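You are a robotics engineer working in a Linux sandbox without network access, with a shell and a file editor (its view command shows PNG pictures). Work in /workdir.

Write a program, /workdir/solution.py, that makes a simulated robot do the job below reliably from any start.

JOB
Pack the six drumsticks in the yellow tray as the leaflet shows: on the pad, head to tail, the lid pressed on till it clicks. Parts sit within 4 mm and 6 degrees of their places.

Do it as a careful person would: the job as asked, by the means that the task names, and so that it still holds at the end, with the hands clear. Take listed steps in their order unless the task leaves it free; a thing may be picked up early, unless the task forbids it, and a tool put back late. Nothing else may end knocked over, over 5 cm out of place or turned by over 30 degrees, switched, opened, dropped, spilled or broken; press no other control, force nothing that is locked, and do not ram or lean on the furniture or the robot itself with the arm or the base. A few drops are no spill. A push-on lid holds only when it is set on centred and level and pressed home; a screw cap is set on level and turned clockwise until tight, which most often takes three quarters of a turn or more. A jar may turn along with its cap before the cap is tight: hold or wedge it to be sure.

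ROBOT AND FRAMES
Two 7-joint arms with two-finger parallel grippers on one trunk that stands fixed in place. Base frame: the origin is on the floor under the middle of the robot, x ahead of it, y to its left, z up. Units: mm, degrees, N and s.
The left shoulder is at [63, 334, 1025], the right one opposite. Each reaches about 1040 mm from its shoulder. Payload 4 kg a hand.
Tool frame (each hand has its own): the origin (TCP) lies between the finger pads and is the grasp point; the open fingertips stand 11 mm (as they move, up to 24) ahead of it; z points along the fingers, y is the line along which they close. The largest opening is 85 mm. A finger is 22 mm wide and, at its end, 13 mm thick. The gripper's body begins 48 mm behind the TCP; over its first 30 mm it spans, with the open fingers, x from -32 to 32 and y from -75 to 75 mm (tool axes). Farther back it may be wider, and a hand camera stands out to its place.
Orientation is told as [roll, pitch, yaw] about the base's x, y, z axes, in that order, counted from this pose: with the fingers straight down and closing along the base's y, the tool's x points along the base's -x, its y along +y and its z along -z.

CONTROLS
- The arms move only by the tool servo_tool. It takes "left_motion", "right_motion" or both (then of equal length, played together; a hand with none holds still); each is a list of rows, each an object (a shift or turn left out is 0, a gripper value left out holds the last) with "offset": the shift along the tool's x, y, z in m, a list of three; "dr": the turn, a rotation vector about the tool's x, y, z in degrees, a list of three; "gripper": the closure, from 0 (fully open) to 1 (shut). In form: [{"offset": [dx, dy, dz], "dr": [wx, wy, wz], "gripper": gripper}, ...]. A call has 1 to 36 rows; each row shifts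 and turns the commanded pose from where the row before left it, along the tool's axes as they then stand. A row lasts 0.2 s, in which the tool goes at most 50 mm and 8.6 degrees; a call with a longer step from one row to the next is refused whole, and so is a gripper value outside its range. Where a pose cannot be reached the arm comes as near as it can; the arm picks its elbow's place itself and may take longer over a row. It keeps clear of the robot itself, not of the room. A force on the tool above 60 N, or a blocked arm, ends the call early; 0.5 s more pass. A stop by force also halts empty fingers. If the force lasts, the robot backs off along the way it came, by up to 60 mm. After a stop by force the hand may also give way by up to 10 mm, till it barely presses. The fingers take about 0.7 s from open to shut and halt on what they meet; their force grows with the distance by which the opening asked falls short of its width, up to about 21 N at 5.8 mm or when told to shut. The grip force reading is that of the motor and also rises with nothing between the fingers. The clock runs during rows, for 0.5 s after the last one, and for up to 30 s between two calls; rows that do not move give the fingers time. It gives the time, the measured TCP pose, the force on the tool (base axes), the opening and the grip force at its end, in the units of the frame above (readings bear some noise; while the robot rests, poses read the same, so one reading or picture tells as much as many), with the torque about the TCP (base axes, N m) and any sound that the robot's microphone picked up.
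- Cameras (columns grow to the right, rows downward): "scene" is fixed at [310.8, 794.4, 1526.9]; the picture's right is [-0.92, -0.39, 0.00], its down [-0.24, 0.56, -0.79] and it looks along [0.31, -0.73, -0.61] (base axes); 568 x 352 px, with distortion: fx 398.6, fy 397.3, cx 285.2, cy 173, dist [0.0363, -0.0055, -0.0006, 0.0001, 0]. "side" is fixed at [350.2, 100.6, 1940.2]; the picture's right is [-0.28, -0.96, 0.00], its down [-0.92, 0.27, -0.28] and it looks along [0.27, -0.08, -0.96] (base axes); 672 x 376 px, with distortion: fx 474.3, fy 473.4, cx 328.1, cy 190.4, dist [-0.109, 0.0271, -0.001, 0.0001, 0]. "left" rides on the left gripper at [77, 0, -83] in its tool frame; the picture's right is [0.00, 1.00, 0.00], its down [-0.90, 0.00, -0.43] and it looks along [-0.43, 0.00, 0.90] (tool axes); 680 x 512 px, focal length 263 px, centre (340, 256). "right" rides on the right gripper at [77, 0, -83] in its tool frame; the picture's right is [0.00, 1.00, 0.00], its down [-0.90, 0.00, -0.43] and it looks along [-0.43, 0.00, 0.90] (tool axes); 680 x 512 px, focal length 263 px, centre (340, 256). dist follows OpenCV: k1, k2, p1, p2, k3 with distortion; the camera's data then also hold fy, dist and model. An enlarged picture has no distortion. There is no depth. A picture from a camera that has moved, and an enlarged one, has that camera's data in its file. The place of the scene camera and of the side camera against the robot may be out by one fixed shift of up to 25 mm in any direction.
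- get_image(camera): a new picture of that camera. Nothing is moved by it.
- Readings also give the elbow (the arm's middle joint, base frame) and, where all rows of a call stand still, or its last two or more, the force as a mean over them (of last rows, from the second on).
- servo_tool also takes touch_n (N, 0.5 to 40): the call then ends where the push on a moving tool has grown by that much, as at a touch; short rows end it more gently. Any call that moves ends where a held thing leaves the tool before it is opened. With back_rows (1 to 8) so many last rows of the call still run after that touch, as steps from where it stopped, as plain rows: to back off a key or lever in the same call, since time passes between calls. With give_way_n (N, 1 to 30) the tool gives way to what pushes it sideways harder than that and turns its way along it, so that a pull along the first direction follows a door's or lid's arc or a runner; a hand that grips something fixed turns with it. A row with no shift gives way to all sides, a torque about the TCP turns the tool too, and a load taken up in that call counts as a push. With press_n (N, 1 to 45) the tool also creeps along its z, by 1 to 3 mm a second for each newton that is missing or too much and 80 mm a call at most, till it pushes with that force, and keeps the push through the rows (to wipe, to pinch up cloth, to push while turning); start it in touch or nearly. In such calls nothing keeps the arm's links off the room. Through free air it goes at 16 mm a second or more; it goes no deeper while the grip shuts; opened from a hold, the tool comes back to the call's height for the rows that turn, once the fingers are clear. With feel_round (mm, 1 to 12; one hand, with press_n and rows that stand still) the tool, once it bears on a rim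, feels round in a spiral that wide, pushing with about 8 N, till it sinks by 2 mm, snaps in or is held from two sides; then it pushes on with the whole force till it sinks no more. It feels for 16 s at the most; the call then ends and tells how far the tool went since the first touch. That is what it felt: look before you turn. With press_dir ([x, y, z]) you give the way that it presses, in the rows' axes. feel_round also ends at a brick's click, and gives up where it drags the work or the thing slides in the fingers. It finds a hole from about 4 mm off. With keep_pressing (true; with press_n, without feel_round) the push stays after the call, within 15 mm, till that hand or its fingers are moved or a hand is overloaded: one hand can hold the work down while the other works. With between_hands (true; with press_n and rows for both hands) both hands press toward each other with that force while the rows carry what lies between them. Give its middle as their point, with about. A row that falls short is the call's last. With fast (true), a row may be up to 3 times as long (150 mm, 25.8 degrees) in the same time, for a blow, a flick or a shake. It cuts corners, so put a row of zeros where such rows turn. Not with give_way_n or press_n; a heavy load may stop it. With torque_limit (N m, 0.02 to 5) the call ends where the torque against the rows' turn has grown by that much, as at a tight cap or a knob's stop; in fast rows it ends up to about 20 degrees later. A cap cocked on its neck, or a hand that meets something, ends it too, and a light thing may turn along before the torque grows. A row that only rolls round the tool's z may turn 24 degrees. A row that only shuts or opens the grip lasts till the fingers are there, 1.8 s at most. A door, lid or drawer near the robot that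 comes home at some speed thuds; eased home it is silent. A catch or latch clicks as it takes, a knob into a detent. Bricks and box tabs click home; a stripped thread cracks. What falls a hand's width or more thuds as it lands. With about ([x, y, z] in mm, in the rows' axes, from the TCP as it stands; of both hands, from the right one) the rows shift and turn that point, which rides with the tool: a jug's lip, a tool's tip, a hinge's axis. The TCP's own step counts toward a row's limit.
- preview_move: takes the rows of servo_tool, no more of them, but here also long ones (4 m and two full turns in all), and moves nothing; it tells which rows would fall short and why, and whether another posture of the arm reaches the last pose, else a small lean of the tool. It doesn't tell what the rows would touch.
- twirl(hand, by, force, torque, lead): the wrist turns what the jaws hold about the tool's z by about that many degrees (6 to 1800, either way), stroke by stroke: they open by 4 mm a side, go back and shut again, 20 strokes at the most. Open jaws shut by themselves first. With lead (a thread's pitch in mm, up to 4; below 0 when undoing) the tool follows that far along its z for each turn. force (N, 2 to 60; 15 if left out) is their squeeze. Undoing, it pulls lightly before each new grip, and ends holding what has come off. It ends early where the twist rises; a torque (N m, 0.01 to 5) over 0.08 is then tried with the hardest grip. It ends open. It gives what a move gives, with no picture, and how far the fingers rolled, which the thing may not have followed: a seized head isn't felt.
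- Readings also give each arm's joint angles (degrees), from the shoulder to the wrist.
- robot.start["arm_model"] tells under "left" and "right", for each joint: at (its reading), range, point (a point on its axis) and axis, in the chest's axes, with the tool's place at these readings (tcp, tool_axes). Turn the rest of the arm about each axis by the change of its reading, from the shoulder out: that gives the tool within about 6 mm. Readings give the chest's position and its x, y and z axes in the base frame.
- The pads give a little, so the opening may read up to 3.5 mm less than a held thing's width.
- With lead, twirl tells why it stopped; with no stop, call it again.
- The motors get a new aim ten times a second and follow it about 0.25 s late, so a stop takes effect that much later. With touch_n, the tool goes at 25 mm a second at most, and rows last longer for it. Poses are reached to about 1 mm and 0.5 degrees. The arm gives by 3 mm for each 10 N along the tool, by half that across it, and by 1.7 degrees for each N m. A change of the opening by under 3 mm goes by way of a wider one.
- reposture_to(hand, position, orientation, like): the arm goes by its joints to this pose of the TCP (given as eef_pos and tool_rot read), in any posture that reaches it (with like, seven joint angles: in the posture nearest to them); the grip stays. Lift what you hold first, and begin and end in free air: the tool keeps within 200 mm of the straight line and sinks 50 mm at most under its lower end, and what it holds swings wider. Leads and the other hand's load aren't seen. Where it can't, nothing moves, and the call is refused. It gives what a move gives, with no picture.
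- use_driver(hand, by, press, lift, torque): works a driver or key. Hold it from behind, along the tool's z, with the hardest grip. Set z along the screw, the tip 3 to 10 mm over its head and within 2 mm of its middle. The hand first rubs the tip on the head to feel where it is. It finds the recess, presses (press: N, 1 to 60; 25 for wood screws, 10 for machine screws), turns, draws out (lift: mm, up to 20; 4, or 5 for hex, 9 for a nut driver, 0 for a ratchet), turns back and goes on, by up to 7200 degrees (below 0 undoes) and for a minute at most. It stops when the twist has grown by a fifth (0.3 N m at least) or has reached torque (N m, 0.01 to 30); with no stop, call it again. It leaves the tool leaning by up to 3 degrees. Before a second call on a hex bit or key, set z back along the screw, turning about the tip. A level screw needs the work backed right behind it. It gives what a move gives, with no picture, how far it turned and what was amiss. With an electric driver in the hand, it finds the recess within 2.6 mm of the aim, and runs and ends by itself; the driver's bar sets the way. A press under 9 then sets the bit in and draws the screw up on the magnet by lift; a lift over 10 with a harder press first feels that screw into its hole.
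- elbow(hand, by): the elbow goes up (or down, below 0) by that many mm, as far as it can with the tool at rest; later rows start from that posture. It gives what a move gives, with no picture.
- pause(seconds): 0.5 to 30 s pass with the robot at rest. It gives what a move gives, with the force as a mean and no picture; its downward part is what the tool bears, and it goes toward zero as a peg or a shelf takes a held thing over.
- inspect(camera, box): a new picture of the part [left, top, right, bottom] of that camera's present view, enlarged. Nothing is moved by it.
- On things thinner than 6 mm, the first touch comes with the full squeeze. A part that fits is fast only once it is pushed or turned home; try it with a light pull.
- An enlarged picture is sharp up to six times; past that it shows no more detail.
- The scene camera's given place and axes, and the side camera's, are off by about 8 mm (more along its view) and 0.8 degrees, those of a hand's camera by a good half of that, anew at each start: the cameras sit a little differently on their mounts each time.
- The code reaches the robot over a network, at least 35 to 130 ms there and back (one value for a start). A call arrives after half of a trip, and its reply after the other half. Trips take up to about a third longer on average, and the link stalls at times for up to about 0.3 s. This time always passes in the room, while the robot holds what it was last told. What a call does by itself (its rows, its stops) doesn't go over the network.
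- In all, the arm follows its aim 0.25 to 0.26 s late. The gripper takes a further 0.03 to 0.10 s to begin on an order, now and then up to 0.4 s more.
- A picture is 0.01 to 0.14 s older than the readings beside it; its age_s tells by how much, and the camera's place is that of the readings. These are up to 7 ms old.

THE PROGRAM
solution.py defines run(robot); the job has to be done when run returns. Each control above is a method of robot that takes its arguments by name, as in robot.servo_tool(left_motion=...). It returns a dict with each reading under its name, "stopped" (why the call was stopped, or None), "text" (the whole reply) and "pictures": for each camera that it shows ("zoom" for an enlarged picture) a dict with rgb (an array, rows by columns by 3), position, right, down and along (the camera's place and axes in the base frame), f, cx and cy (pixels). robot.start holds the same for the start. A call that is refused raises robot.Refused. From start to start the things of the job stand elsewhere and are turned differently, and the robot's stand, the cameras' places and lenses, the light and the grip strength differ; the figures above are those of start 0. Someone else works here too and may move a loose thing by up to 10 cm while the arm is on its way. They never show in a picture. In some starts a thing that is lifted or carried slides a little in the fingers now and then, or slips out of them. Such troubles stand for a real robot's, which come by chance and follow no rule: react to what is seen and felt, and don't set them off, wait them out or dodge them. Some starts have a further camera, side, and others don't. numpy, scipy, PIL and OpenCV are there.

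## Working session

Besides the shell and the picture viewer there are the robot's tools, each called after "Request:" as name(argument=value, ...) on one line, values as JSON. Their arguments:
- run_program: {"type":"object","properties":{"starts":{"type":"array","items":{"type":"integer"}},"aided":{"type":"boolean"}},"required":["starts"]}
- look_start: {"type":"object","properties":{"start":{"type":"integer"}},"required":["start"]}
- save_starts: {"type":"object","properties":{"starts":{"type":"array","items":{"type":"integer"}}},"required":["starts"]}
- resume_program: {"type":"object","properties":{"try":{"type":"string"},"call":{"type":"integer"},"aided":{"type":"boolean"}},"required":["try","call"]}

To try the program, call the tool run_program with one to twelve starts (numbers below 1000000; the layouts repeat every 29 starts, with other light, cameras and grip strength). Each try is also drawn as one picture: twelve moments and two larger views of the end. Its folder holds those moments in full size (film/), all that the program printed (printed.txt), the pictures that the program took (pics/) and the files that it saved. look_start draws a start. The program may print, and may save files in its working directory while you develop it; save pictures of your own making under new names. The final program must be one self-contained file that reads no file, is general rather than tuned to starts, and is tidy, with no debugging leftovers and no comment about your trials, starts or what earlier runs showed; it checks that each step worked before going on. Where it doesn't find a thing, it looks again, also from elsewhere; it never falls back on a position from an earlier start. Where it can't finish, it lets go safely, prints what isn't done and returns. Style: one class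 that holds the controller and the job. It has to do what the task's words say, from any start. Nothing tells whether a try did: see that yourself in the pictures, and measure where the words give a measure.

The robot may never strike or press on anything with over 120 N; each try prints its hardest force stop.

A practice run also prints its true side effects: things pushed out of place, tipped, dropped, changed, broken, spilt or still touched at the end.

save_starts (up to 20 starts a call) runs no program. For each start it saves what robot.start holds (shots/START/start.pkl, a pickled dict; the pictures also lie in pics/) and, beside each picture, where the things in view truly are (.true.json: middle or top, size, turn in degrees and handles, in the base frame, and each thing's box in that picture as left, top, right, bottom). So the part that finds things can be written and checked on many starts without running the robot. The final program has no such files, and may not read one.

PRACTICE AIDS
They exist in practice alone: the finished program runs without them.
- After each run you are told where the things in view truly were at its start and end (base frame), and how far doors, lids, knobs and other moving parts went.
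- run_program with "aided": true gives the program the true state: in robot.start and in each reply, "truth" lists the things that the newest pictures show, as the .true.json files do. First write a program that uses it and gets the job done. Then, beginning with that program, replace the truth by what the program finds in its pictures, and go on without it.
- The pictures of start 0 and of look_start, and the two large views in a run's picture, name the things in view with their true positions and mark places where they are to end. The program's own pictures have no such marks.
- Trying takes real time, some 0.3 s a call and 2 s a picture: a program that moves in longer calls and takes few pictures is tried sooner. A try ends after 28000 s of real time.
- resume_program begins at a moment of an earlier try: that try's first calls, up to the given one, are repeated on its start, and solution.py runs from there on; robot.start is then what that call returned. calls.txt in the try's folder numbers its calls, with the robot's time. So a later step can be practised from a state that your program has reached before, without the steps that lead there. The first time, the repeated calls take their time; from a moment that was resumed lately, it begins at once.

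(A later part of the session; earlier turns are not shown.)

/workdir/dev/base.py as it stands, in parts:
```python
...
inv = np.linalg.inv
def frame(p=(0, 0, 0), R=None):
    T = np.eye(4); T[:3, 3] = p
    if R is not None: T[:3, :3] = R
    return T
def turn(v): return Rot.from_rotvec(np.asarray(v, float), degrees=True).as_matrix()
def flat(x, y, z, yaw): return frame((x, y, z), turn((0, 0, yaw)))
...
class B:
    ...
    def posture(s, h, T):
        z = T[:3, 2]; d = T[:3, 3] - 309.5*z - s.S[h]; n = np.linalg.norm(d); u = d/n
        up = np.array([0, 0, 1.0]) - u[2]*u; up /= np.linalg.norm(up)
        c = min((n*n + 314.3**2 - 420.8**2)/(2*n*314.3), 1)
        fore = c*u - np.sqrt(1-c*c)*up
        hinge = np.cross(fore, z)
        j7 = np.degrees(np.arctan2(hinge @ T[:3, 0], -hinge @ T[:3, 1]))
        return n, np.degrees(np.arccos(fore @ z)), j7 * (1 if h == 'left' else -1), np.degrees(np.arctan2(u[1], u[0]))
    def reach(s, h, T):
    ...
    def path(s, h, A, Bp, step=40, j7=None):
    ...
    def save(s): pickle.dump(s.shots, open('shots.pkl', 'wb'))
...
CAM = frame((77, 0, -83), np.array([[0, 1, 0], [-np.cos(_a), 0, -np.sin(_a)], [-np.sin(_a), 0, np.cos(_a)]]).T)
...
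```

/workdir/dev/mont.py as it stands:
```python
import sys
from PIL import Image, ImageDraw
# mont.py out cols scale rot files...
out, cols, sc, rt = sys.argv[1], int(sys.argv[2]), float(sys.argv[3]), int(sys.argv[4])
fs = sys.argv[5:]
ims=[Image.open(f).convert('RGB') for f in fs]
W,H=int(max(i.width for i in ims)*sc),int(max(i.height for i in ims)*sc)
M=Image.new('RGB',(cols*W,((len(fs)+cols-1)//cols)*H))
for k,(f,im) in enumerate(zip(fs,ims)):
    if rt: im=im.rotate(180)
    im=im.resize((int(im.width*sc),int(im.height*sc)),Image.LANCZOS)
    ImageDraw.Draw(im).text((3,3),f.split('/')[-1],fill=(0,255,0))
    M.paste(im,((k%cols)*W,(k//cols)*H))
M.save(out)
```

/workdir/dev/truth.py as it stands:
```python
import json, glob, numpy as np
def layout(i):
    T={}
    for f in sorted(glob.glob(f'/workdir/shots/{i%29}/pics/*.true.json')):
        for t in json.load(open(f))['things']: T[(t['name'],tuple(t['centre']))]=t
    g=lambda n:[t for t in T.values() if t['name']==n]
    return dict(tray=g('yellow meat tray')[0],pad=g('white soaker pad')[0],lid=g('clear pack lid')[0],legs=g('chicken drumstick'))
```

```bash
cd /workdir; D=$(ls -d runs/*|tail -1); ls $D; grep -v '^left_\|^right_\|^chest' $D/printed.txt | cut -c1-230; python3 dev/mont.py view/a.png 5 0.6 0 $(ls $D/pics/*zoom.png)
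```

```text
calls.txt
film
film.png
pics
printed.txt
shots.pkl
solution.py
r [399.0, -393.7, 1102.0] [0.1, -0.2, -72.5] err [-1.   6.3  2. ] F [0.0, 0.4, 0.1] w 85.5 0.1 J567 [-45.9, 117.4, -175.5] [ 517.   84. -118.]   t 16.4
l [628.5, 23.6, 1017.4] [-0.1, -10.0, -10.0] err [ 0.1 -0.4 -0.4] F [0.9, -0.5, -0.2] w 85.3 0.0 J567 [-48.2, 88.3, -175.5] [ 665.   78. -160.]   t 26.6
l [629.3, 27.7, 1014.1] [-1.2, -8.7, -2.5] err [-12.7 -30.2  20.3] F [0.3, -0.9, 0.1] w 85.3 0.1 J567 [-84.8, 109.3, -175.2] [ 668.   79. -153.]   t 28.6
l [588.0, 49.3, 1014.0] [0.1, -0.2, 141.9] err [0.2 0.5 0.5] F [-0.3, 0.2, -0.2] w 85.3 0.2 J567 [-54.2, 102.4, 36.5] [669.  88. -10.]   t 35.1
l [593.4, -4.9, 993.5] [0.1, 0.1, -127.7] err [ 1.4  1.  -0.3] F [0.5, 0.2, -0.8] w 85.3 0.2 J567 [-66.4, 106.7, -59.8] [688.  90.  84.]   t 38.6
l [553.6, 74.7, 962.8] [0.1, 20.0, 141.9] err [-1.4  0.2  0.2] F [-0.4, -0.3, 0.0] w 85.3 0.1 J567 [-63.3, 68.9, 61.0] [507.  42. -18.]   t 42.1
skip 142 -15 (np.float64(824.9103604014182), np.float64(130.36582698955223), np.float64(-9.466036125456734), np.float64(-30.01726964012369))
real 71.49022507667542 42.1
l [552.6, 333.1, 964.7] [-2.6, -0.2, 53.3] err [ -1.4 -33.5  -1.2] F [0.4, -0.2, -0.5] w 85.3 0.0 J567 [-76.0, 117.3, -175.4] [ 541.   64. -129.]   t 51.3
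l [546.8, 357.1, 966.4] [0.2, -0.1, 179.7] err [ 1.4 -0.9  0.5] F [-0.1, 0.0, 0.5] w 85.3 0.0 J567 [-34.7, 77.0, 33.6] [549.  68.  -4.]   t 58.2
l [554.0, 349.4, 965.3] [0.1, 0.2, -89.7] err [ 0.  -0.  -0.6] F [0.6, 0.0, 0.5] w 85.3 0.1 J567 [-49.4, 87.7, -46.9] [553.  68.  88.]   t 61.6
l [648.1, 366.6, 987.2] [0.1, -0.3, 35.9] err [-40.9  -5.   -8.7] F [-0.9, 0.0, -0.7] w 85.3 0.1 J567 [-83.5, 117.4, -175.5] [ 648.   82. -147.]   t 65.9
l [679.4, 361.4, 995.4] [0.3, -0.1, 179.8] err [-1.  -1.6 -0.5] F [-0.7, 0.7, 0.1] w 85.3 0.1 J567 [-43.9, 96.9, 23.0] [681.  89.  -3.]   t 72.2
l [688.5, 354.9, 994.9] [0.2, 0.2, -89.7] err [-0.5  0.5 -1. ] F [0.9, -1.0, -0.1] w 85.3 0.0 J567 [-55.2, 101.6, -65.8] [687.  90.  88.]   t 75.6
l [400.8, 402.4, 1102.0] [0.1, 0.0, 179.8] err [0.8 2.4 2. ] F [0.2, 0.0, 0.1] w 85.3 0.1 J567 [-8.6, 85.0, 24.2] [520.  84. -12.]   t 79.1
r [435.3, -316.5, 1085.0] [3.2, -2.5, -60.4] err [-167.7 -345.    67.5] F [0.1, -0.6, 0.5] w 85.5 0.1 J567 [-52.8, 117.0, -175.7] [ 511.   77. -117.]   t 80.5
r [592.3, -5.0, 994.9] [0.2, 0.1, -128.1] err [0.3 0.9 1.1] F [0.9, -0.4, -0.3] w 85.5 0.0 J567 [-33.1, 93.3, 35.7] [683.  89. -20.]   t 89.5
r [587.8, 47.6, 1013.9] [0.2, -0.1, 141.9] err [ 0.  -1.2  0.4] F [-0.3, 0.5, 0.9] w 85.5 0.1 J567 [-45.1, 104.7, -61.3] [715.  99.  74.]   t 92.8
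skip -308 0 (np.float64(752.7458869457191), np.float64(111.69871198937892), np.float64(161.68809324353197), np.float64(33.68809324353196))
r [543.7, -0.7, 961.0] [0.1, 20.0, -159.8] err [ 0.7  0.2 -1.6] F [0.0, 0.1, -0.1] w 85.5 0.1 J567 [-33.6, 50.1, 11.1] [534.  44.  22.]   t 95.4
r [560.9, 5.2, 1076.2] [-0.1, 10.0, -160.0] err [1.6 0.2 1.3] F [-0.5, 0.2, 0.0] w 85.5 0.0 J567 [-21.8, 84.2, -1.3] [656.  82.  15.]   t 96.9
r [616.1, 22.9, 1009.9] [0.1, -14.9, -60.1] err [-2.3 -0.6  0.8] F [0.5, -0.5, 0.1] w 85.5 0.0 J567 [-2.6, 103.1, 88.0] [724. 104. -84.]   t 100.7
r [515.7, -214.2, 964.7] [0.0, 0.0, -172.9] err [-0.3  0.2  0.4] F [-1.2, 0.6, -0.8] w 85.5 0.1 J567 [24.7, 70.1, -28.6] [532.  66.   7.]   t 109.4
r [583.1, -267.0, 964.5] [0.1, -0.1, -82.9] err [-0.3 -0.   0.2] F [1.1, 0.3, 0.1] w 85.5 0.0 J567 [43.3, 82.7, 58.8] [582.  71. -90.]   t 114.5
r [572.8, -170.3, 994.1] [0.1, 0.0, 59.1] err [  4.2 -23.3  29.8] F [0.7, -1.3, 0.4] w 85.5 0.1 J567 [80.8, 117.0, 175.6] [605.  77. 138.]   t 121.0
r [583.4, -267.2, 915.8] [0.1, -35.0, 96.8] err [-0.1  0.9  1.3] F [0.0, 0.5, -0.6] w 85.5 0.0 J567 [0.0, 66.8, -82.7] [575.  75.  57.]   t 132.4
r [568.5, -149.9, 919.1] [0.0, -30.2, -82.9] err [-0.6  1.2 -0.5] F [0.1, 0.3, 0.7] w 85.5 0.0 J567 [62.8, 101.8, 35.1] [614.  82. -55.]   t 139.8
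skip -10 -25 924.2975827366907 (np.float64(412.18872232595015), np.float64(28.87987365209244), np.float64(-121.32034434322613), np.float64(24.62194723860977))
r [594.3, -205.3, 918.5] [0.4, -9.9, -180.0] err [-0.7  1.7 -1.4] F [-0.3, 0.0, -0.2] w 85.5 0.1 J567 [34.6, 88.8, -34.5] [633.  82.  12.]   t 145.3
real 238.03480219841003 145.3
r [560.1, -109.3, 858.7] [-0.1, -0.2, -90.0] err [ 0.1  0.7 -0.4] F [0.3, 0.0, -0.5] w 85.5 0.1 J567 [55.7, 76.6, 28.0] [566.  58. -66.]   t 153.3
r [560.6, -110.7, 850.8] [0.0, -0.2, -90.1] err [ 0.6 -0.7  9.7] F [-0.6, 0.1, 0.6] w 85.5 0.5 J567 [56.0, 75.6, 27.8] [563.  56. -66.] stopped in row 12 (right hand): the force on the tool changed by as much as was asked; the com
   surface 839.7400418021568
r [560.0, -111.4, 868.6] [0.1, 0.2, -90.0] err [ 0.  -1.4  0.3] F [-0.3, 0.1, -0.7] w 56.4 0.1 J567 [54.6, 76.6, 28.8] [566.  58. -67.]   t 161.9
r [560.5, -111.3, 859.9] [0.1, 0.2, -90.0] err [ 0.5 -1.3  9.6] F [-0.4, -0.2, -0.1] w 56.4 0.2 J567 [55.0, 75.7, 28.5] [564.  57. -67.] stopped in row 12 (right hand): the force on the tool changed by as much as was asked; the co
   surface 839.6371068539063
r [559.4, -109.8, 870.4] [0.5, 0.0, -90.0] err [-0.6  0.2  0.2] F [-0.2, -0.4, -0.6] w 46.2 0.0 J567 [54.4, 76.3, 28.5] [565.  58. -66.]   t 168.5
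r [560.3, -109.2, 861.6] [0.0, -0.1, -90.0] err [0.3 0.8 9.4] F [-0.1, -0.8, 0.5] w 46.2 0.0 J567 [54.5, 76.0, 28.6] [566.  58. -66.] stopped in row 12 (right hand): the force on the tool changed by as much as was asked; the comma
   surface 839.4113480514601
r [560.4, -109.8, 873.3] [0.2, -0.1, -90.0] err [0.4 0.2 0.4] F [-0.6, 0.4, 0.5] w 0.2 15.6 J567 [53.8, 77.0, 29.1] [568.  59. -66.]   t 175.6
r [560.3, -110.0, 864.0] [0.1, -0.1, -90.1] err [0.3 0.  9.1] F [-0.5, 0.4, 1.0] w 0.2 15.9 J567 [54.2, 75.9, 28.8] [566.  58. -66.] stopped in row 13 (right hand): the force on the tool changed by as much as was asked; the comman
   surface 839.1193354469201
r [617.8, 26.3, 878.9] [0.2, 0.4, -128.4] err [0.8 0.3 1. ] F [0.2, -1.3, -0.6] w 0.2 15.3 J567 [49.1, 86.0, -0.7] [679.  77. -19.]   t 185.0
r [617.7, 26.8, 868.2] [0.1, 0.4, -127.9] err [0.7 0.8 8.3] F [-0.8, 0.1, 0.3] w 0.2 15.6 J567 [49.1, 84.8, -0.5] [677.  76. -20.] stopped in row 14 (right hand): the force on the tool changed by as much as was asked; the commande
   surface 843.3193354469201
r [589.9, -1.5, 904.3] [0.1, -0.5, 2.2] err [ 0.6  8.  24.4] F [-0.1, -0.3, 0.4] w 0.2 15.7 J567 [-90.4, 111.7, -175.2] [ 649.   74. -150.]   t 200.8
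r [554.1, 0.3, 872.4] [0.0, -2.1, -3.5] err [-35.2   9.8  10.5] F [-0.3, -0.5, 0.2] w 0.2 16.1 J567 [-89.9, 109.8, -175.3] [ 606.   63. -141.]   t 211.3
   surface 847.5193354469201
time: 211.3
right joints allow a turn about the tool's z of: [0.0, -350.0]
```

View /workdir/view/a.png

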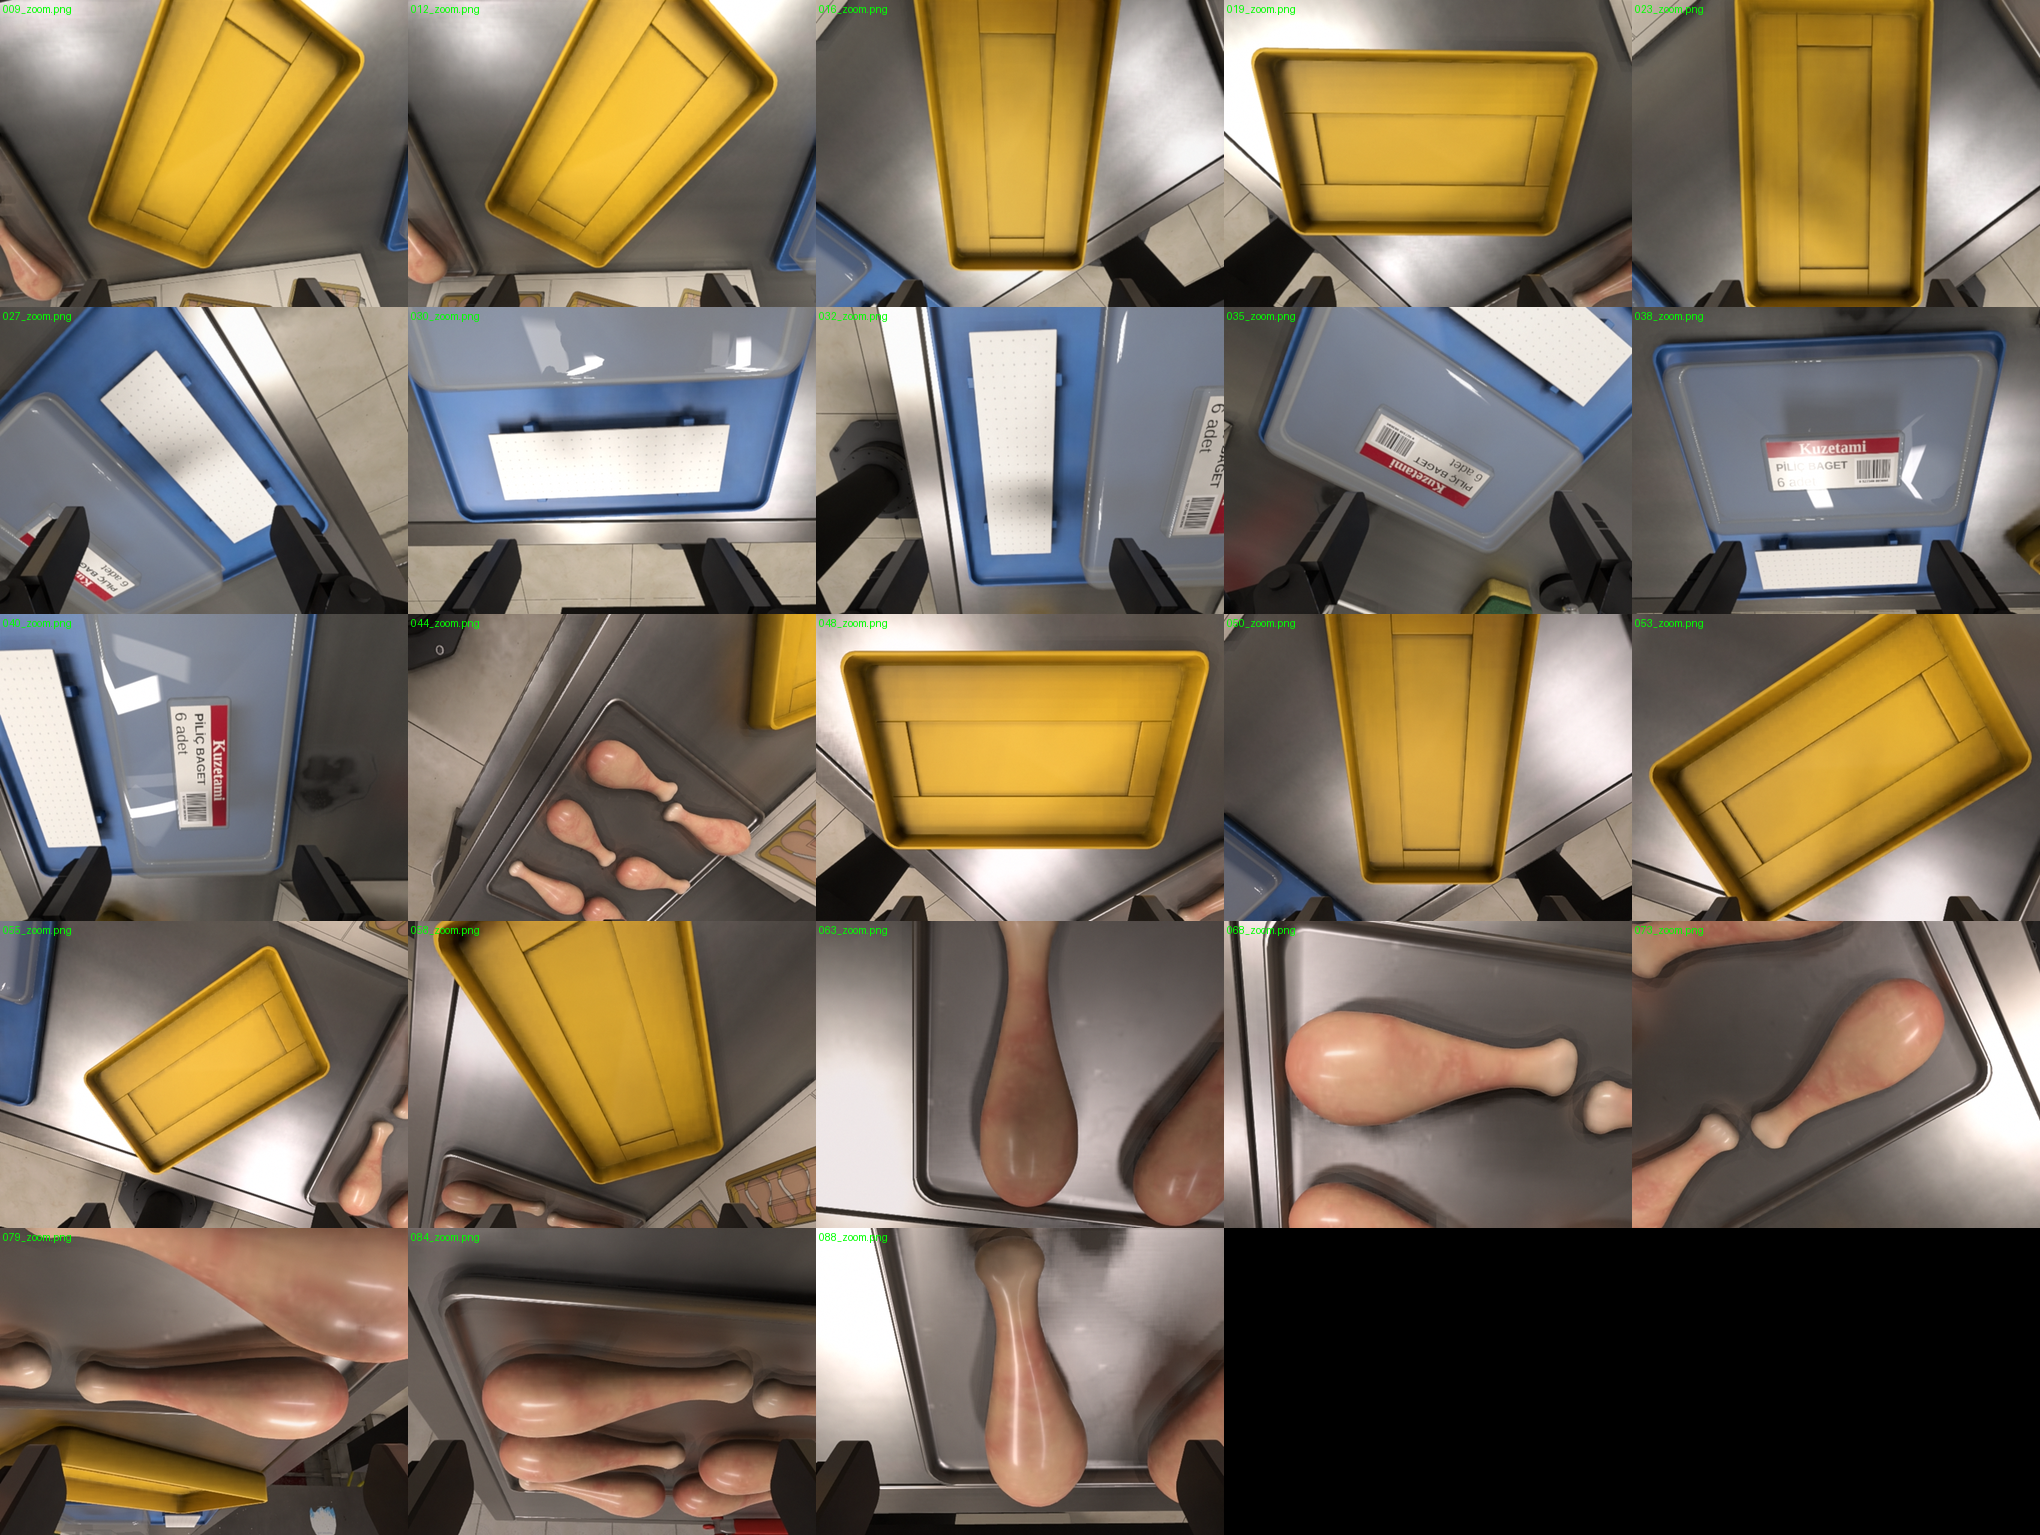

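```bash
cd /workdir; sed -i "s/j7 \* (1 if h == 'left' else -1)/j7 * (-1 if h == 'left' else 1)/" dev/base.py
python3 - <<'EOF'
from PIL import Image
M=Image.new('RGB',(4*500,8*170))
for k in range(32):
    im=Image.open(f'shots/{k}/pics/000_left.png').crop((0,220,680,450)).resize((500,170))
    M.paste(im,((k%4)*500,(k//4)*170))
M.save('view/a.png')
import pickle,sys,numpy as np
sys.path.insert(0,'dev')
from base import *
from truth import layout
for k in range(32):
    s=pickle.load(open(f'shots/{k}/start.pkl','rb')); L=layout(k); out=[]
    def col(h,P):
        c=s['pictures'][h]; d=np.array(P)-c['position']; z=d@c['along']; u=c['cx']+c['f']*(d@c['right'])/z; v=c['cy']+c['f']*(d@c['down'])/z
        if not(3<u<676 and 3<v<508): return None
        return np.median(c['rgb'][int(v)-1:int(v)+2,int(u)-1:int(u)+2].reshape(-1,3),0).astype(int).tolist()
    d=L['legs'][2]; a=np.radians(d['yaw']); e=np.array([np.cos(a),np.sin(a),0]); c=np.array(d['centre'])
    print(k,'tray',col('left',L['tray']['centre']),'pad',col('left',np.array(L['pad']['centre'])+[-10,40,0]),'head',col('right',c-30*e+[0,0,10]),'knob',col('right',c+54*e+[0,0,-5]),'med',np.median(s['pictures']['right']['rgb'][250:400].reshape(-1,3),0),np.median(s['pictures']['left']['rgb'][250:400].reshape(-1,3),0))
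EOF
```

```text
0 tray [243, 192, 44] pad [248, 248, 247] head [220, 162, 134] knob [229, 203, 181] med [96. 88. 78.] [110. 104.  88.]
1 tray [245, 231, 83] pad [253, 255, 255] head [234, 217, 197] knob [237, 227, 218] med [117. 117. 113.] [131. 142. 129.]
2 tray [250, 230, 97] pad [249, 248, 245] head [254, 213, 177] knob [254, 224, 195] med [122. 113. 102.] [115. 112. 100.]
3 tray [244, 206, 52] pad [255, 255, 255] head [251, 209, 187] knob [255, 251, 241] med [117. 117. 107.] [124. 128. 119.]
4 tray [220, 169, 40] pad [248, 243, 243] head [225, 176, 143] knob [227, 202, 176] med [104. 104.  87.] [119. 115.  94.]
5 tray [255, 214, 54] pad [255, 255, 255] head [254, 210, 168] knob [254, 229, 196] med [122. 120. 101.] [125. 120.  99.]
6 tray [236, 205, 67] pad [236, 236, 237] head [54, 48, 42] knob [249, 234, 218] med [118. 117. 104.] [121. 124. 103.]
7 tray [255, 209, 50] pad [255, 255, 255] head [255, 206, 173] knob [253, 229, 202] med [116. 114. 100.] [122. 120. 104.]
8 tray [228, 194, 59] pad [233, 234, 237] head [212, 204, 184] knob [216, 205, 186] med [104. 103.  94.] [127. 127. 112.]
9 tray [246, 235, 95] pad [249, 254, 255] head [56, 55, 51] knob [61, 56, 52] med [138. 138. 122.] [117. 124. 114.]
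10 tray [197, 159, 37] pad [246, 251, 254] head [255, 216, 180] knob [255, 255, 244] med [126. 122. 108.] [108. 109. 103.]
11 tray [229, 189, 51] pad [255, 255, 255] head [211, 168, 145] knob [219, 207, 195] med [89. 90. 85.] [112. 115. 104.]
12 tray [211, 159, 34] pad [240, 229, 226] head [249, 200, 170] knob [255, 244, 227] med [116. 115. 104.] [105.  97.  86.]
13 tray [237, 182, 40] pad [255, 255, 253] head [45, 41, 36] knob [255, 243, 224] med [105. 105.  98.] [110. 105.  89.]
14 tray [246, 192, 42] pad [255, 255, 255] head [255, 237, 200] knob [255, 248, 223] med [121. 119. 107.] [140. 138. 116.]
15 tray [227, 187, 45] pad [238, 239, 241] head [255, 216, 184] knob [255, 237, 215] med [115. 112. 101.] [115. 117.  98.]
16 tray [205, 170, 52] pad [227, 229, 232] head [55, 48, 41] knob [241, 219, 187] med [135. 128. 110.] [107. 103.  84.]
17 tray [241, 198, 66] pad [252, 253, 251] head [37, 31, 29] knob [32, 30, 28] med [97. 87. 76.] [108. 100.  84.]
18 tray [241, 214, 64] pad [250, 255, 255] head [27, 26, 27] knob [188, 157, 140] med [85. 80. 73.] [110. 114. 102.]
19 tray [228, 195, 49] pad [240, 243, 245] head [240, 189, 163] knob [150, 118, 99] med [117. 119. 112.] [108. 112. 103.]
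20 tray [226, 202, 56] pad [239, 255, 255] head [121, 109, 102] knob [55, 46, 41] med [133. 119. 106.] [106. 113. 104.]
21 tray [203, 161, 37] pad [232, 236, 238] head [169, 123, 102] knob [189, 169, 155] med [80. 77. 70.] [102.  99.  85.]
22 tray [230, 177, 45] pad [239, 230, 224] head [253, 196, 163] knob [255, 236, 213] med [108. 100.  82.] [110. 100.  87.]
23 tray [255, 255, 121] pad [255, 255, 255] head [255, 241, 214] knob [255, 255, 246] med [137. 131. 117.] [138. 145. 141.]
24 tray [234, 195, 52] pad [253, 254, 254] head [52, 45, 39] knob [248, 238, 225] med [121. 118. 105.] [132. 138. 128.]
25 tray [188, 160, 41] pad [216, 223, 228] head [255, 219, 194] knob [255, 255, 251] med [118. 121. 115.] [ 99. 106. 102.]
26 tray [254, 253, 122] pad [255, 255, 255] head [32, 23, 19] knob [235, 174, 141] med [123.  95.  79.] [131. 133. 124.]
27 tray [226, 192, 60] pad [232, 235, 238] head [241, 184, 157] knob [217, 190, 167] med [111. 100.  86.] [106. 105.  96.]
28 tray [237, 201, 63] pad [42, 38, 35] head [39, 37, 34] knob [248, 211, 184] med [110. 108.  98.] [97. 92. 80.]
29 tray [232, 195, 52] pad [244, 248, 254] head [49, 45, 37] knob [246, 219, 193] med [109. 107.  97.] [104. 105.  91.]
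30 tray [225, 194, 51] pad [238, 247, 253] head [255, 234, 202] knob [255, 255, 244] med [126. 120. 108.] [100. 106.  92.]
31 tray [255, 247, 121] pad [255, 253, 253] head [52, 52, 51] knob [44, 44, 43] med [130. 125. 116.] [134. 135. 124.]
```

View /workdir/view/a.png

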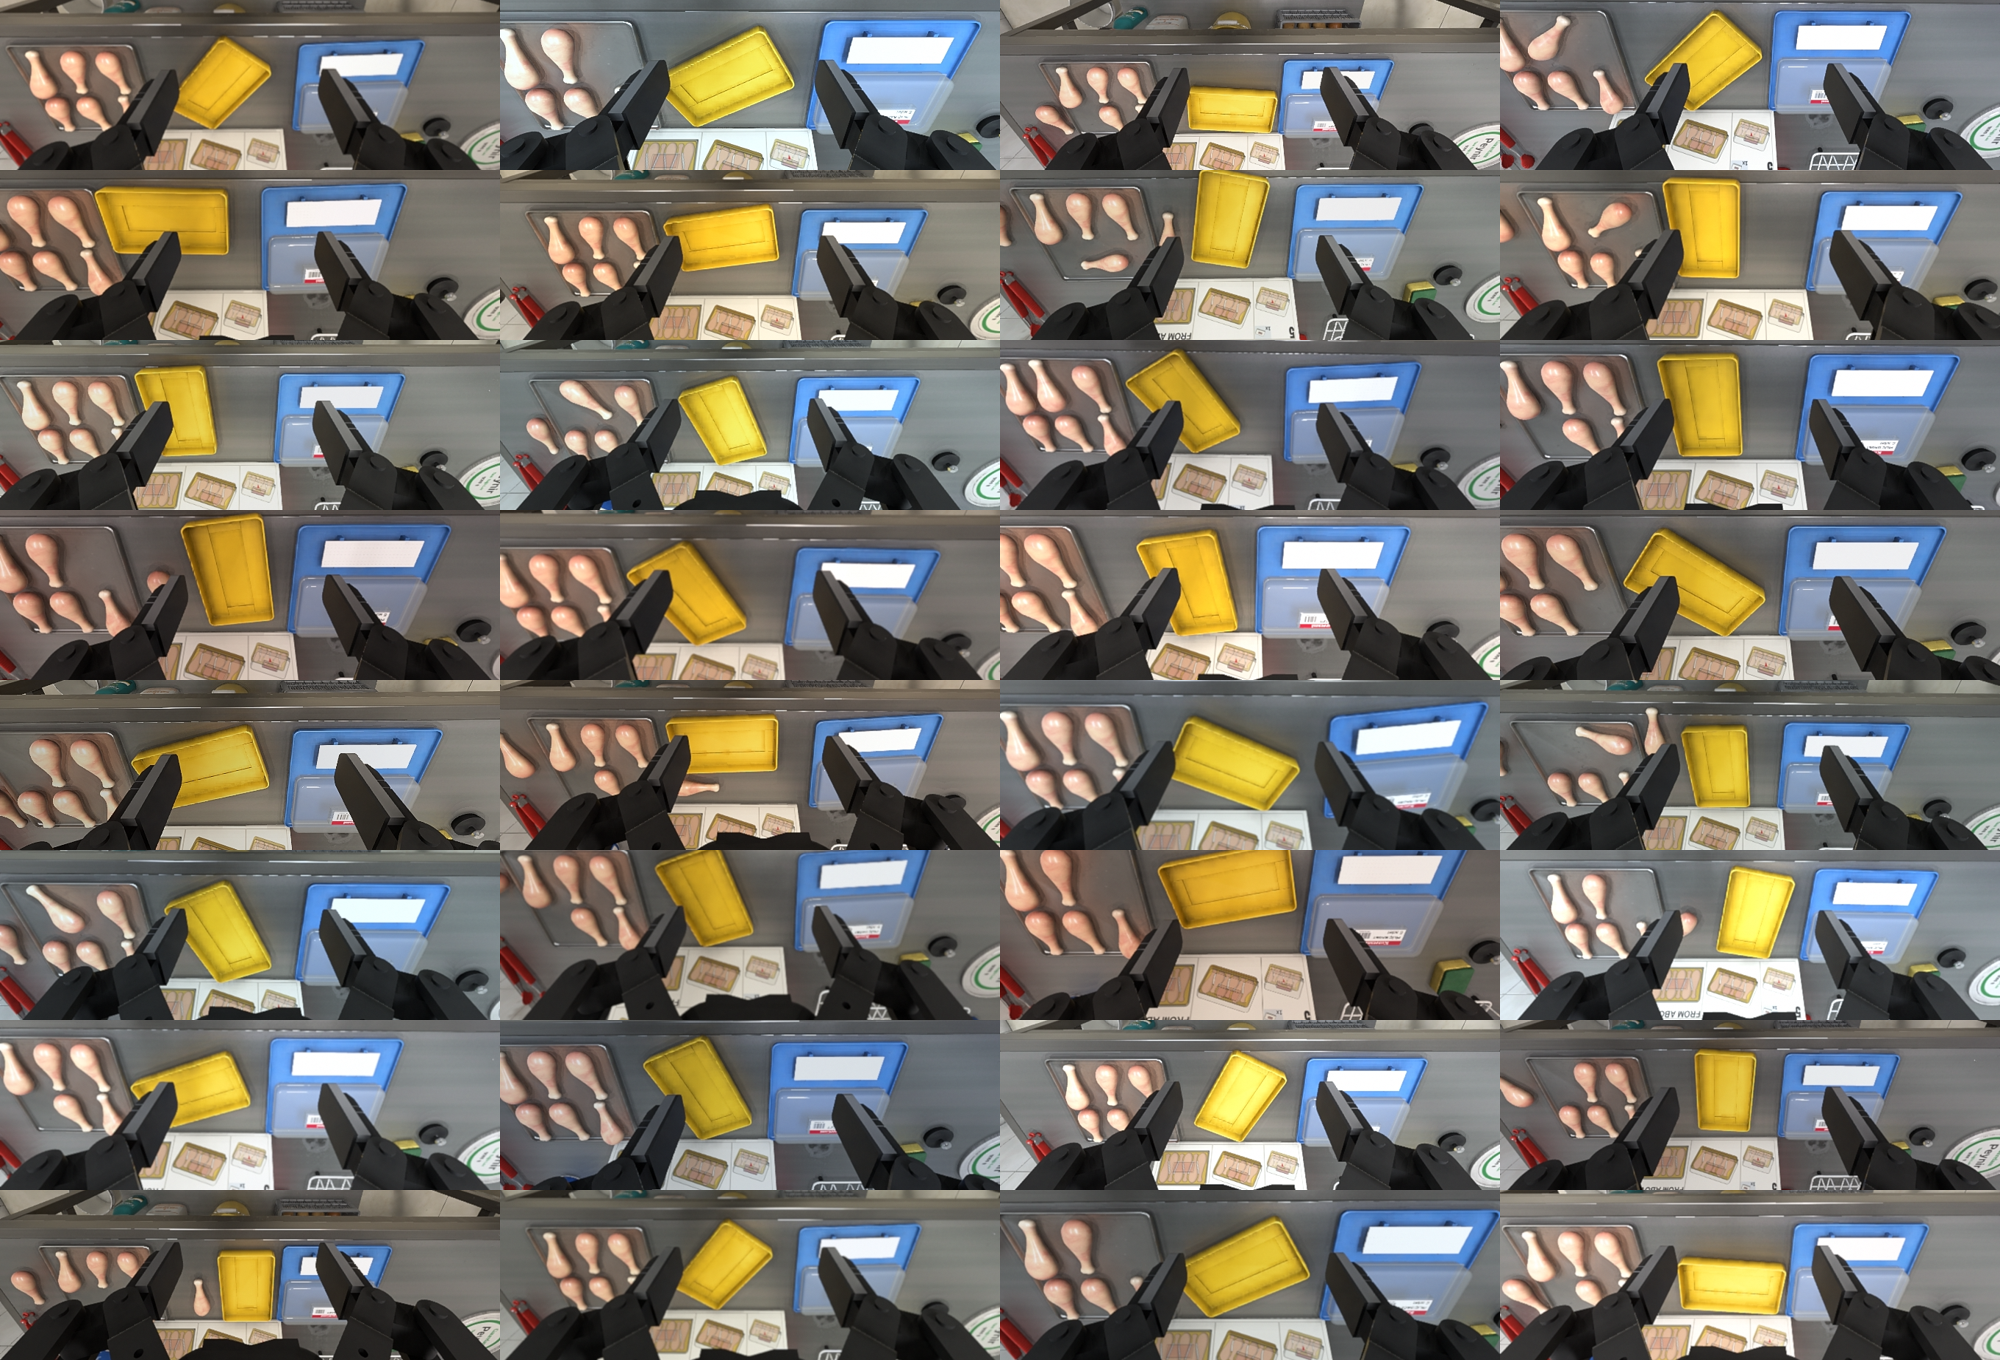

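```bash
cd /workdir; cat > dev/cal.py <<'EOF'
import sys; sys.path.insert(0,'/workdir/dev')
from base import *
from scipy.ndimage import map_coordinates
from scipy.optimize import least_squares
def camframe(s): return frame(s['position'], Rot.from_matrix(np.array([s['right'], s['down'], s['along']]).T).as_matrix())
def nudge(v): return frame(v[:3], turn(v[3:6]))
def apply(T, P): return P @ T[:3,:3].T + T[:3,3]
def project(s, C, P):
    Q = apply(inv(C), P); return s['f']*Q[...,:2]/Q[...,2:] + [s['cx']-.5, s['cy']-.5]
def rect(L, W, z, m=14, n=24):
    P=[];N=[]
    for sg in (1,-1):
        for t in np.linspace(-L/2+m, L/2-m, n): P.append((t, sg*W/2, z)); N.append((0,sg,0))
        for t in np.linspace(-W/2+m, W/2-m, n*2//3): P.append((sg*L/2, t, z)); N.append((sg,0,0))
    return np.array(P), np.array(N,float)
def edges(s, C, T, P, N, F, rng):
    Pw=apply(T,P); Nw=N@T[:3,:3].T; Tw=np.cross(T[:3,2],Nw)
    u=project(s,C,Pw); t=project(s,C,Pw+Tw)-u; n=np.c_[t[:,1],-t[:,0]]; n/=np.linalg.norm(n,axis=1)[:,None]
    n*=np.sign(((project(s,C,Pw+Nw)-u)*n).sum(1))[:,None]
    k=np.arange(-rng,rng+.01,.25); X=u[:,None]+k[None,:,None]*n[:,None]
    v=map_coordinates(F,[X[...,1],X[...,0]],order=1,mode='nearest')
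    d=v[:,:-4]-v[:,4:]; j=d.argmax(1); i=np.arange(len(j))
    ok=(j>1)&(j<d.shape[1]-2)&(d[i,j]>4)&(X.min((1,2))>2)&(X[...,0].max(1)<678)&(X[...,1].max(1)<510)&(((C[:3,3]-Pw)*Nw).sum(1)<0)
    w=np.maximum(d-.6*d[i,j][:,None],0)*(np.abs(np.arange(d.shape[1])-j[:,None])<10); kk=(w*k[2:-2]).sum(1)/(w.sum(1)+1e-9)
    return ok, u+kk[:,None]*n, n
def calibrate(shots, T0, free_size=False, zfix=None):
    x=np.r_[np.zeros(6),T0,242,144]
    Fs=[cv2.GaussianBlur(s['rgb'][...,:2].min(2).astype(np.float32)-s['rgb'][...,2],(0,0),1) for s in shots]
    for rng in (25,12,5,5):
        P,N=rect(x[10],x[11],30)
        E=[edges(s,camframe(s)@nudge(x[:6]),flat(*x[6:10]),P,N,F,rng) for s,F in zip(shots,Fs)]
        def res(x,split=False):
            P,N=rect(x[10],x[11],30); r=[((project(s,camframe(s)@nudge(x[:6]),apply(flat(*x[6:10]),P))-e)*n).sum(1)[ok] for s,(ok,e,n) in zip(shots,E)]
            if split: return r
            return np.r_[np.concatenate(r), x[:3]/10, x[3:6]/1, (x[10:]-[242,144])*(0.01 if free_size else 100), 0 if zfix is None else (x[8]-zfix)*100]
        o=least_squares(res,x,loss='soft_l1',f_scale=.5); x=o.x
    return x,[(len(r),round(float(np.sqrt(np.mean(r**2))),2)) for r in res(x,True)]
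if __name__=='__main__':
    np.set_printoptions(suppress=True,precision=2,linewidth=200)
    S=pickle.load(open('/workdir/runs/007_start0/shots.pkl','rb'))
    print(inv(S[0]['tool'])@camframe(S[0]), inv(S[3]['tool'])@camframe(S[3]), inv(S[-1]['tool'])@camframe(S[-1]),sep='\n')
    out={}
    for h in ('left','right'):
        sh=[s for s in S if s['hand']==h and s['tag']=='trayz']
        if h=='right': sh=sh[1:]
        for fs,zf in ((False,None),(True,None),(True,840),(False,840)):
            x,r=calibrate(sh,[617,26,840,-38],fs,zf); print(h,x,r)
        out[h]=x[:6]
    sh=[s for s in S if s['hand']=='left' and s['tag']=='tray']; print(calibrate(sh,[617,26,840,-38],True))
    pickle.dump(out,open('/workdir/dev/cal0.pkl','wb'))
EOF
python3 dev/cal.py
```

```text
[[ -0.    -0.9   -0.43  76.28]
 [  1.    -0.     0.     0.31]
 [ -0.    -0.43   0.9  -83.01]
 [  0.     0.     0.     1.  ]]
[[ -0.    -0.9   -0.43  76.22]
 [  1.    -0.     0.     0.32]
 [ -0.    -0.43   0.9  -83.51]
 [  0.     0.     0.     1.  ]]
[[  0.    -0.9   -0.43  76.63]
 [  1.     0.    -0.     0.27]
 [  0.    -0.43   0.9  -82.1 ]
 [  0.     0.     0.     1.  ]]
left [ -0.22  -3.36   0.72   0.04   0.65  -0.33 616.95  26.77 839.78 -37.81 242.   144.  ] [(67, 0.44), (69, 0.42), (63, 0.4), (80, 0.42), (48, 0.26)]
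left [ -0.25  -3.49   2.01   0.05   0.72  -0.55 616.95  26.75 840.2  -37.59 240.31 142.75] [(67, 0.44), (69, 0.46), (63, 0.3), (80, 0.35), (48, 0.28)]
left [ -0.27  -3.6    2.3    0.06   0.72  -0.52 616.96  26.75 840.   -37.62 240.18 142.67] [(67, 0.45), (69, 0.46), (63, 0.29), (80, 0.34), (48, 0.28)]
left [ -0.19  -3.26   0.52   0.03   0.65  -0.35 616.93  26.77 840.   -37.8  242.   144.  ] [(67, 0.44), (69, 0.42), (63, 0.4), (80, 0.42), (48, 0.26)]
right [ -2.42  -2.44  11.69  -0.02  -0.27   0.35 615.45  26.31 839.18 -38.55 242.   144.  ] [(80, 0.26), (62, 0.24), (68, 0.19), (80, 0.22), (59, 0.2)]
right [ -2.44  -2.56  12.13  -0.02  -0.26   0.32 615.45  26.3  839.1  -38.52 241.65 143.66] [(80, 0.22), (62, 0.2), (68, 0.21), (80, 0.18), (59, 0.21)]
right [ -2.59  -2.48  11.22  -0.06  -0.28   0.42 615.37  26.44 840.   -38.61 241.58 143.67] [(80, 0.33), (62, 0.2), (68, 0.32), (80, 0.19), (59, 0.27)]
right [ -2.58  -2.35  10.83  -0.06  -0.29   0.43 615.37  26.44 840.   -38.62 242.   144.  ] [(80, 0.34), (62, 0.23), (68, 0.31), (80, 0.22), (59, 0.26)]
(array([  0.05,  -3.6 ,   1.62,  -0.  ,   0.56,  -0.26, 616.94,  26.77, 840.62, -37.92, 240.36, 142.86]), [(70, 0.39), (73, 0.35), (64, 0.33), (80, 0.29), (68, 0.22)])
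```

```bash
cd /workdir; cat > dev/t1.py <<'EOF'
from cal import *
np.set_printoptions(suppress=True,precision=2,linewidth=200)
S=pickle.load(open('/workdir/runs/007_start0/shots.pkl','rb'))
for s in S:
    D=inv(s['tool'])@camframe(s); E=inv(CAM)@D
    print(s['hand'],s['tag'],D[:3,3],Rot.from_matrix(E[:3,:3]).as_rotvec(degrees=True),s['age_s'],s['f'],s['cx'],s['cy'], s['position'])
EOF
cd dev; python3 t1.py; cat ../runs/007_start0/calls.txt | head -20
```

```text
left tray [ 76.28   0.31 -83.01] [0.08 0.07 0.1 ] 0.024 262.6 340.0 256.0 [ 540.4   39.6 1085.9]
left trayz [ 76.35   0.51 -82.82] [0.09 0.07 0.13] 0.031 420.2 339.2 372.8 [ 540.4   39.8 1085.7]
left tray [ 76.22   0.32 -83.51] [0.12 0.04 0.02] 0.018 262.6 340.0 256.0 [ 541.5   33.6 1085.1]
left trayz [ 76.22   0.32 -83.51] [0.11 0.03 0.02] 0.025 420.2 339.2 364.8 [ 541.5   33.6 1085.1]
left tray [ 77.09  -0.68 -83.27] [-0.1   0.07 -0.03] 0.024 262.6 340.0 256.0 [ 649.4    2.2 1097. ]
left trayz [ 77.09  -0.68 -83.27] [-0.11  0.09 -0.07] 0.021 420.2 339.2 374.4 [ 649.4    2.2 1097. ]
left tray [ 77.4    0.35 -83.56] [-0.06 -0.14  0.02] 0.022 262.6 340.0 256.0 [ 640.8   56.1 1077.2]
left trayz [ 77.54   0.36 -83.46] [-0.07 -0.16  0.04] 0.039 420.2 340.8 368.0 [ 640.9   56.2 1077.1]
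left tray [ 77.66  -0.61 -83.58] [-0.16 -0.   -0.06] 0.031 262.6 340.0 256.0 [ 589.    47.9 1067.9]
left trayz [ 77.7   -0.67 -83.46] [-0.19 -0.01 -0.08] 0.028 420.2 342.4 374.4 [ 589.1   47.9 1067.8]
left pad [ 75.96  -0.39 -83.63] [-0.02  0.11  0.06] 0.023 420.2 302.4 240.0 [ 504.3  274.  1048. ]
left pad [ 77.35  -0.51 -83.64] [-0.05 -0.05 -0.11] 0.023 420.2 342.4 294.4 [ 624.3  357.5 1049.9]
left pad [ 77.39   0.85 -83.43] [ 0.03 -0.08  0.02] 0.024 420.2 340.8 294.4 [ 554.3  426.5 1049. ]
left lid [ 75.9    0.09 -83.2 ] [0.11 0.   0.05] 0.048 420.2 395.2 216.0 [ 586.3  321.8 1070. ]
left lid [ 77.65  -0.53 -83.54] [-0.05 -0.01 -0.02] 0.023 420.2 344.0 297.6 [ 757.2  362.1 1078.8]
left lid [ 77.69   0.5  -83.53] [ 0.03 -0.05 -0.  ] 0.025 420.2 339.2 294.4 [ 688.3  432.3 1078.7]
right trayz [ 77.5   -0.16 -83.  ] [-0.01 -0.1  -0.13] 0.029 420.2 136.0 409.6 [ 391.1 -248.4 1164.4]
right trayz [ 76.4   -0.67 -82.17] [-0.03 -0.15 -0.  ] 0.041 420.2 340.8 369.6 [ 638.6   55.6 1077.2]
right trayz [ 75.92   0.38 -82.73] [-0.15 -0.06 -0.02] 0.022 420.2 342.4 371.2 [ 647.6    0.6 1096.5]
right trayz [ 76.36  -0.07 -82.78] [-0.07 -0.13  0.02] 0.035 420.2 339.2 371.2 [ 584.4   14.5 1064.9]
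right trayz [ 76.25   0.16 -82.51] [-0.06 -0.05  0.07] 0.032 420.2 339.2 369.6 [ 618.1   25.7 1170.7]
right trayz [ 77.33  -0.99 -82.46] [ 0.05 -0.02 -0.02] 0.018 420.2 336.0 371.2 [ 567.3  105.5 1069.7]
right leg [ 76.49  -0.05 -82.3 ] [-0.19 -0.26 -0.06] 0.042 631.1 338.8 492.7 [ 591.6 -204.7 1047. ]
right leg [ 76.88  -0.94 -82.14] [ 0.01 -0.1   0.04] 0.018 631.1 338.8 492.7 [ 572.5 -190.7 1046.5]
right leg [ 77.45   0.64 -82.1 ] [-0.    0.04  0.06] 0.037 631.1 403.7 406.2 [ 532.6 -236.5 1076.2]
right leg [ 77.32   1.22 -81.97] [-0.04 -0.02  0.06] 0.037 628.8 340.0 211.7 [ 595.4 -376.9  938.6]
right leg [ 77.13  -0.54 -82.38] [ 0.13 -0.12 -0.05] 0.045 628.4 338.8 203.4 [554.6 -42.7 951.5]
right leg [ 76.63   0.27 -82.1 ] [-0.07 -0.03 -0.07] 0.032 628.8 335.2 204.5 [ 683.9 -205.   986.2]
1 7.8 s servo_tool
2 16.4 s servo_tool
3 24.2 s servo_tool
4 26.6 s servo_tool
5 26.8 s get_image
6 26.9 s inspect
7 28.6 s servo_tool
8 28.7 s get_image
9 28.9 s inspect
10 35.1 s servo_tool
11 35.2 s get_image
12 35.4 s inspect
13 38.6 s servo_tool
14 38.7 s get_image
15 38.9 s inspect
16 42.1 s servo_tool
17 42.2 s get_image
18 42.4 s inspect
19 50.2 s servo_tool
20 51.3 s servo_tool
```

```bash
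cd /workdir; cat > dev/t1.py <<'EOF'
import cal
from cal import *
np.set_printoptions(suppress=True,precision=2,linewidth=200)
S=pickle.load(open('/workdir/runs/007_start0/shots.pkl','rb'))
cal.camframe=lambda s:s['tool']@CAM
for h in ('left','right'):
    sh=[s for s in S if s['hand']==h and s['tag']=='trayz']
    if h=='right': sh=sh[1:]
    for fs,zf in ((False,None),(True,None),(False,840)):
        x,r=calibrate(sh,[617,26,840,-38],fs,zf); print(h,x,r)
EOF
cd dev; python3 t1.py
```

```text
left [  1.03  -3.64   2.26   0.08  -0.24   1.73 616.97  26.15 837.93 -40.03 242.   144.  ] [(67, 0.45), (69, 0.34), (63, 0.47), (80, 0.44), (48, 0.44)]
left [  0.7   -2.04  -2.91   0.02  -0.     1.2  616.92  26.1  839.89 -39.45 246.07 146.24] [(67, 0.32), (69, 0.39), (62, 0.55), (80, 0.4), (48, 0.41)]
left [  1.42  -2.71   0.43   0.06  -0.3    1.63 616.83  26.16 840.   -39.96 242.   144.  ] [(67, 0.4), (69, 0.34), (63, 0.57), (80, 0.43), (48, 0.47)]
right [ -4.23  -2.47  12.68  -0.03   0.41  -0.55 616.66  25.77 838.87 -37.39 242.   144.  ] [(80, 0.49), (62, 0.47), (69, 0.67), (80, 0.42), (59, 0.27)]
right [ -4.32  -2.66  13.44  -0.04   0.47  -0.66 616.67  25.74 838.79 -37.27 241.3  143.4 ] [(80, 0.44), (62, 0.38), (69, 0.71), (80, 0.39), (59, 0.34)]
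right [ -4.43  -2.27  11.47  -0.08   0.38  -0.43 616.51  25.97 840.   -37.52 242.   144.  ] [(80, 0.66), (62, 0.53), (69, 0.71), (80, 0.38), (59, 0.26)]
```

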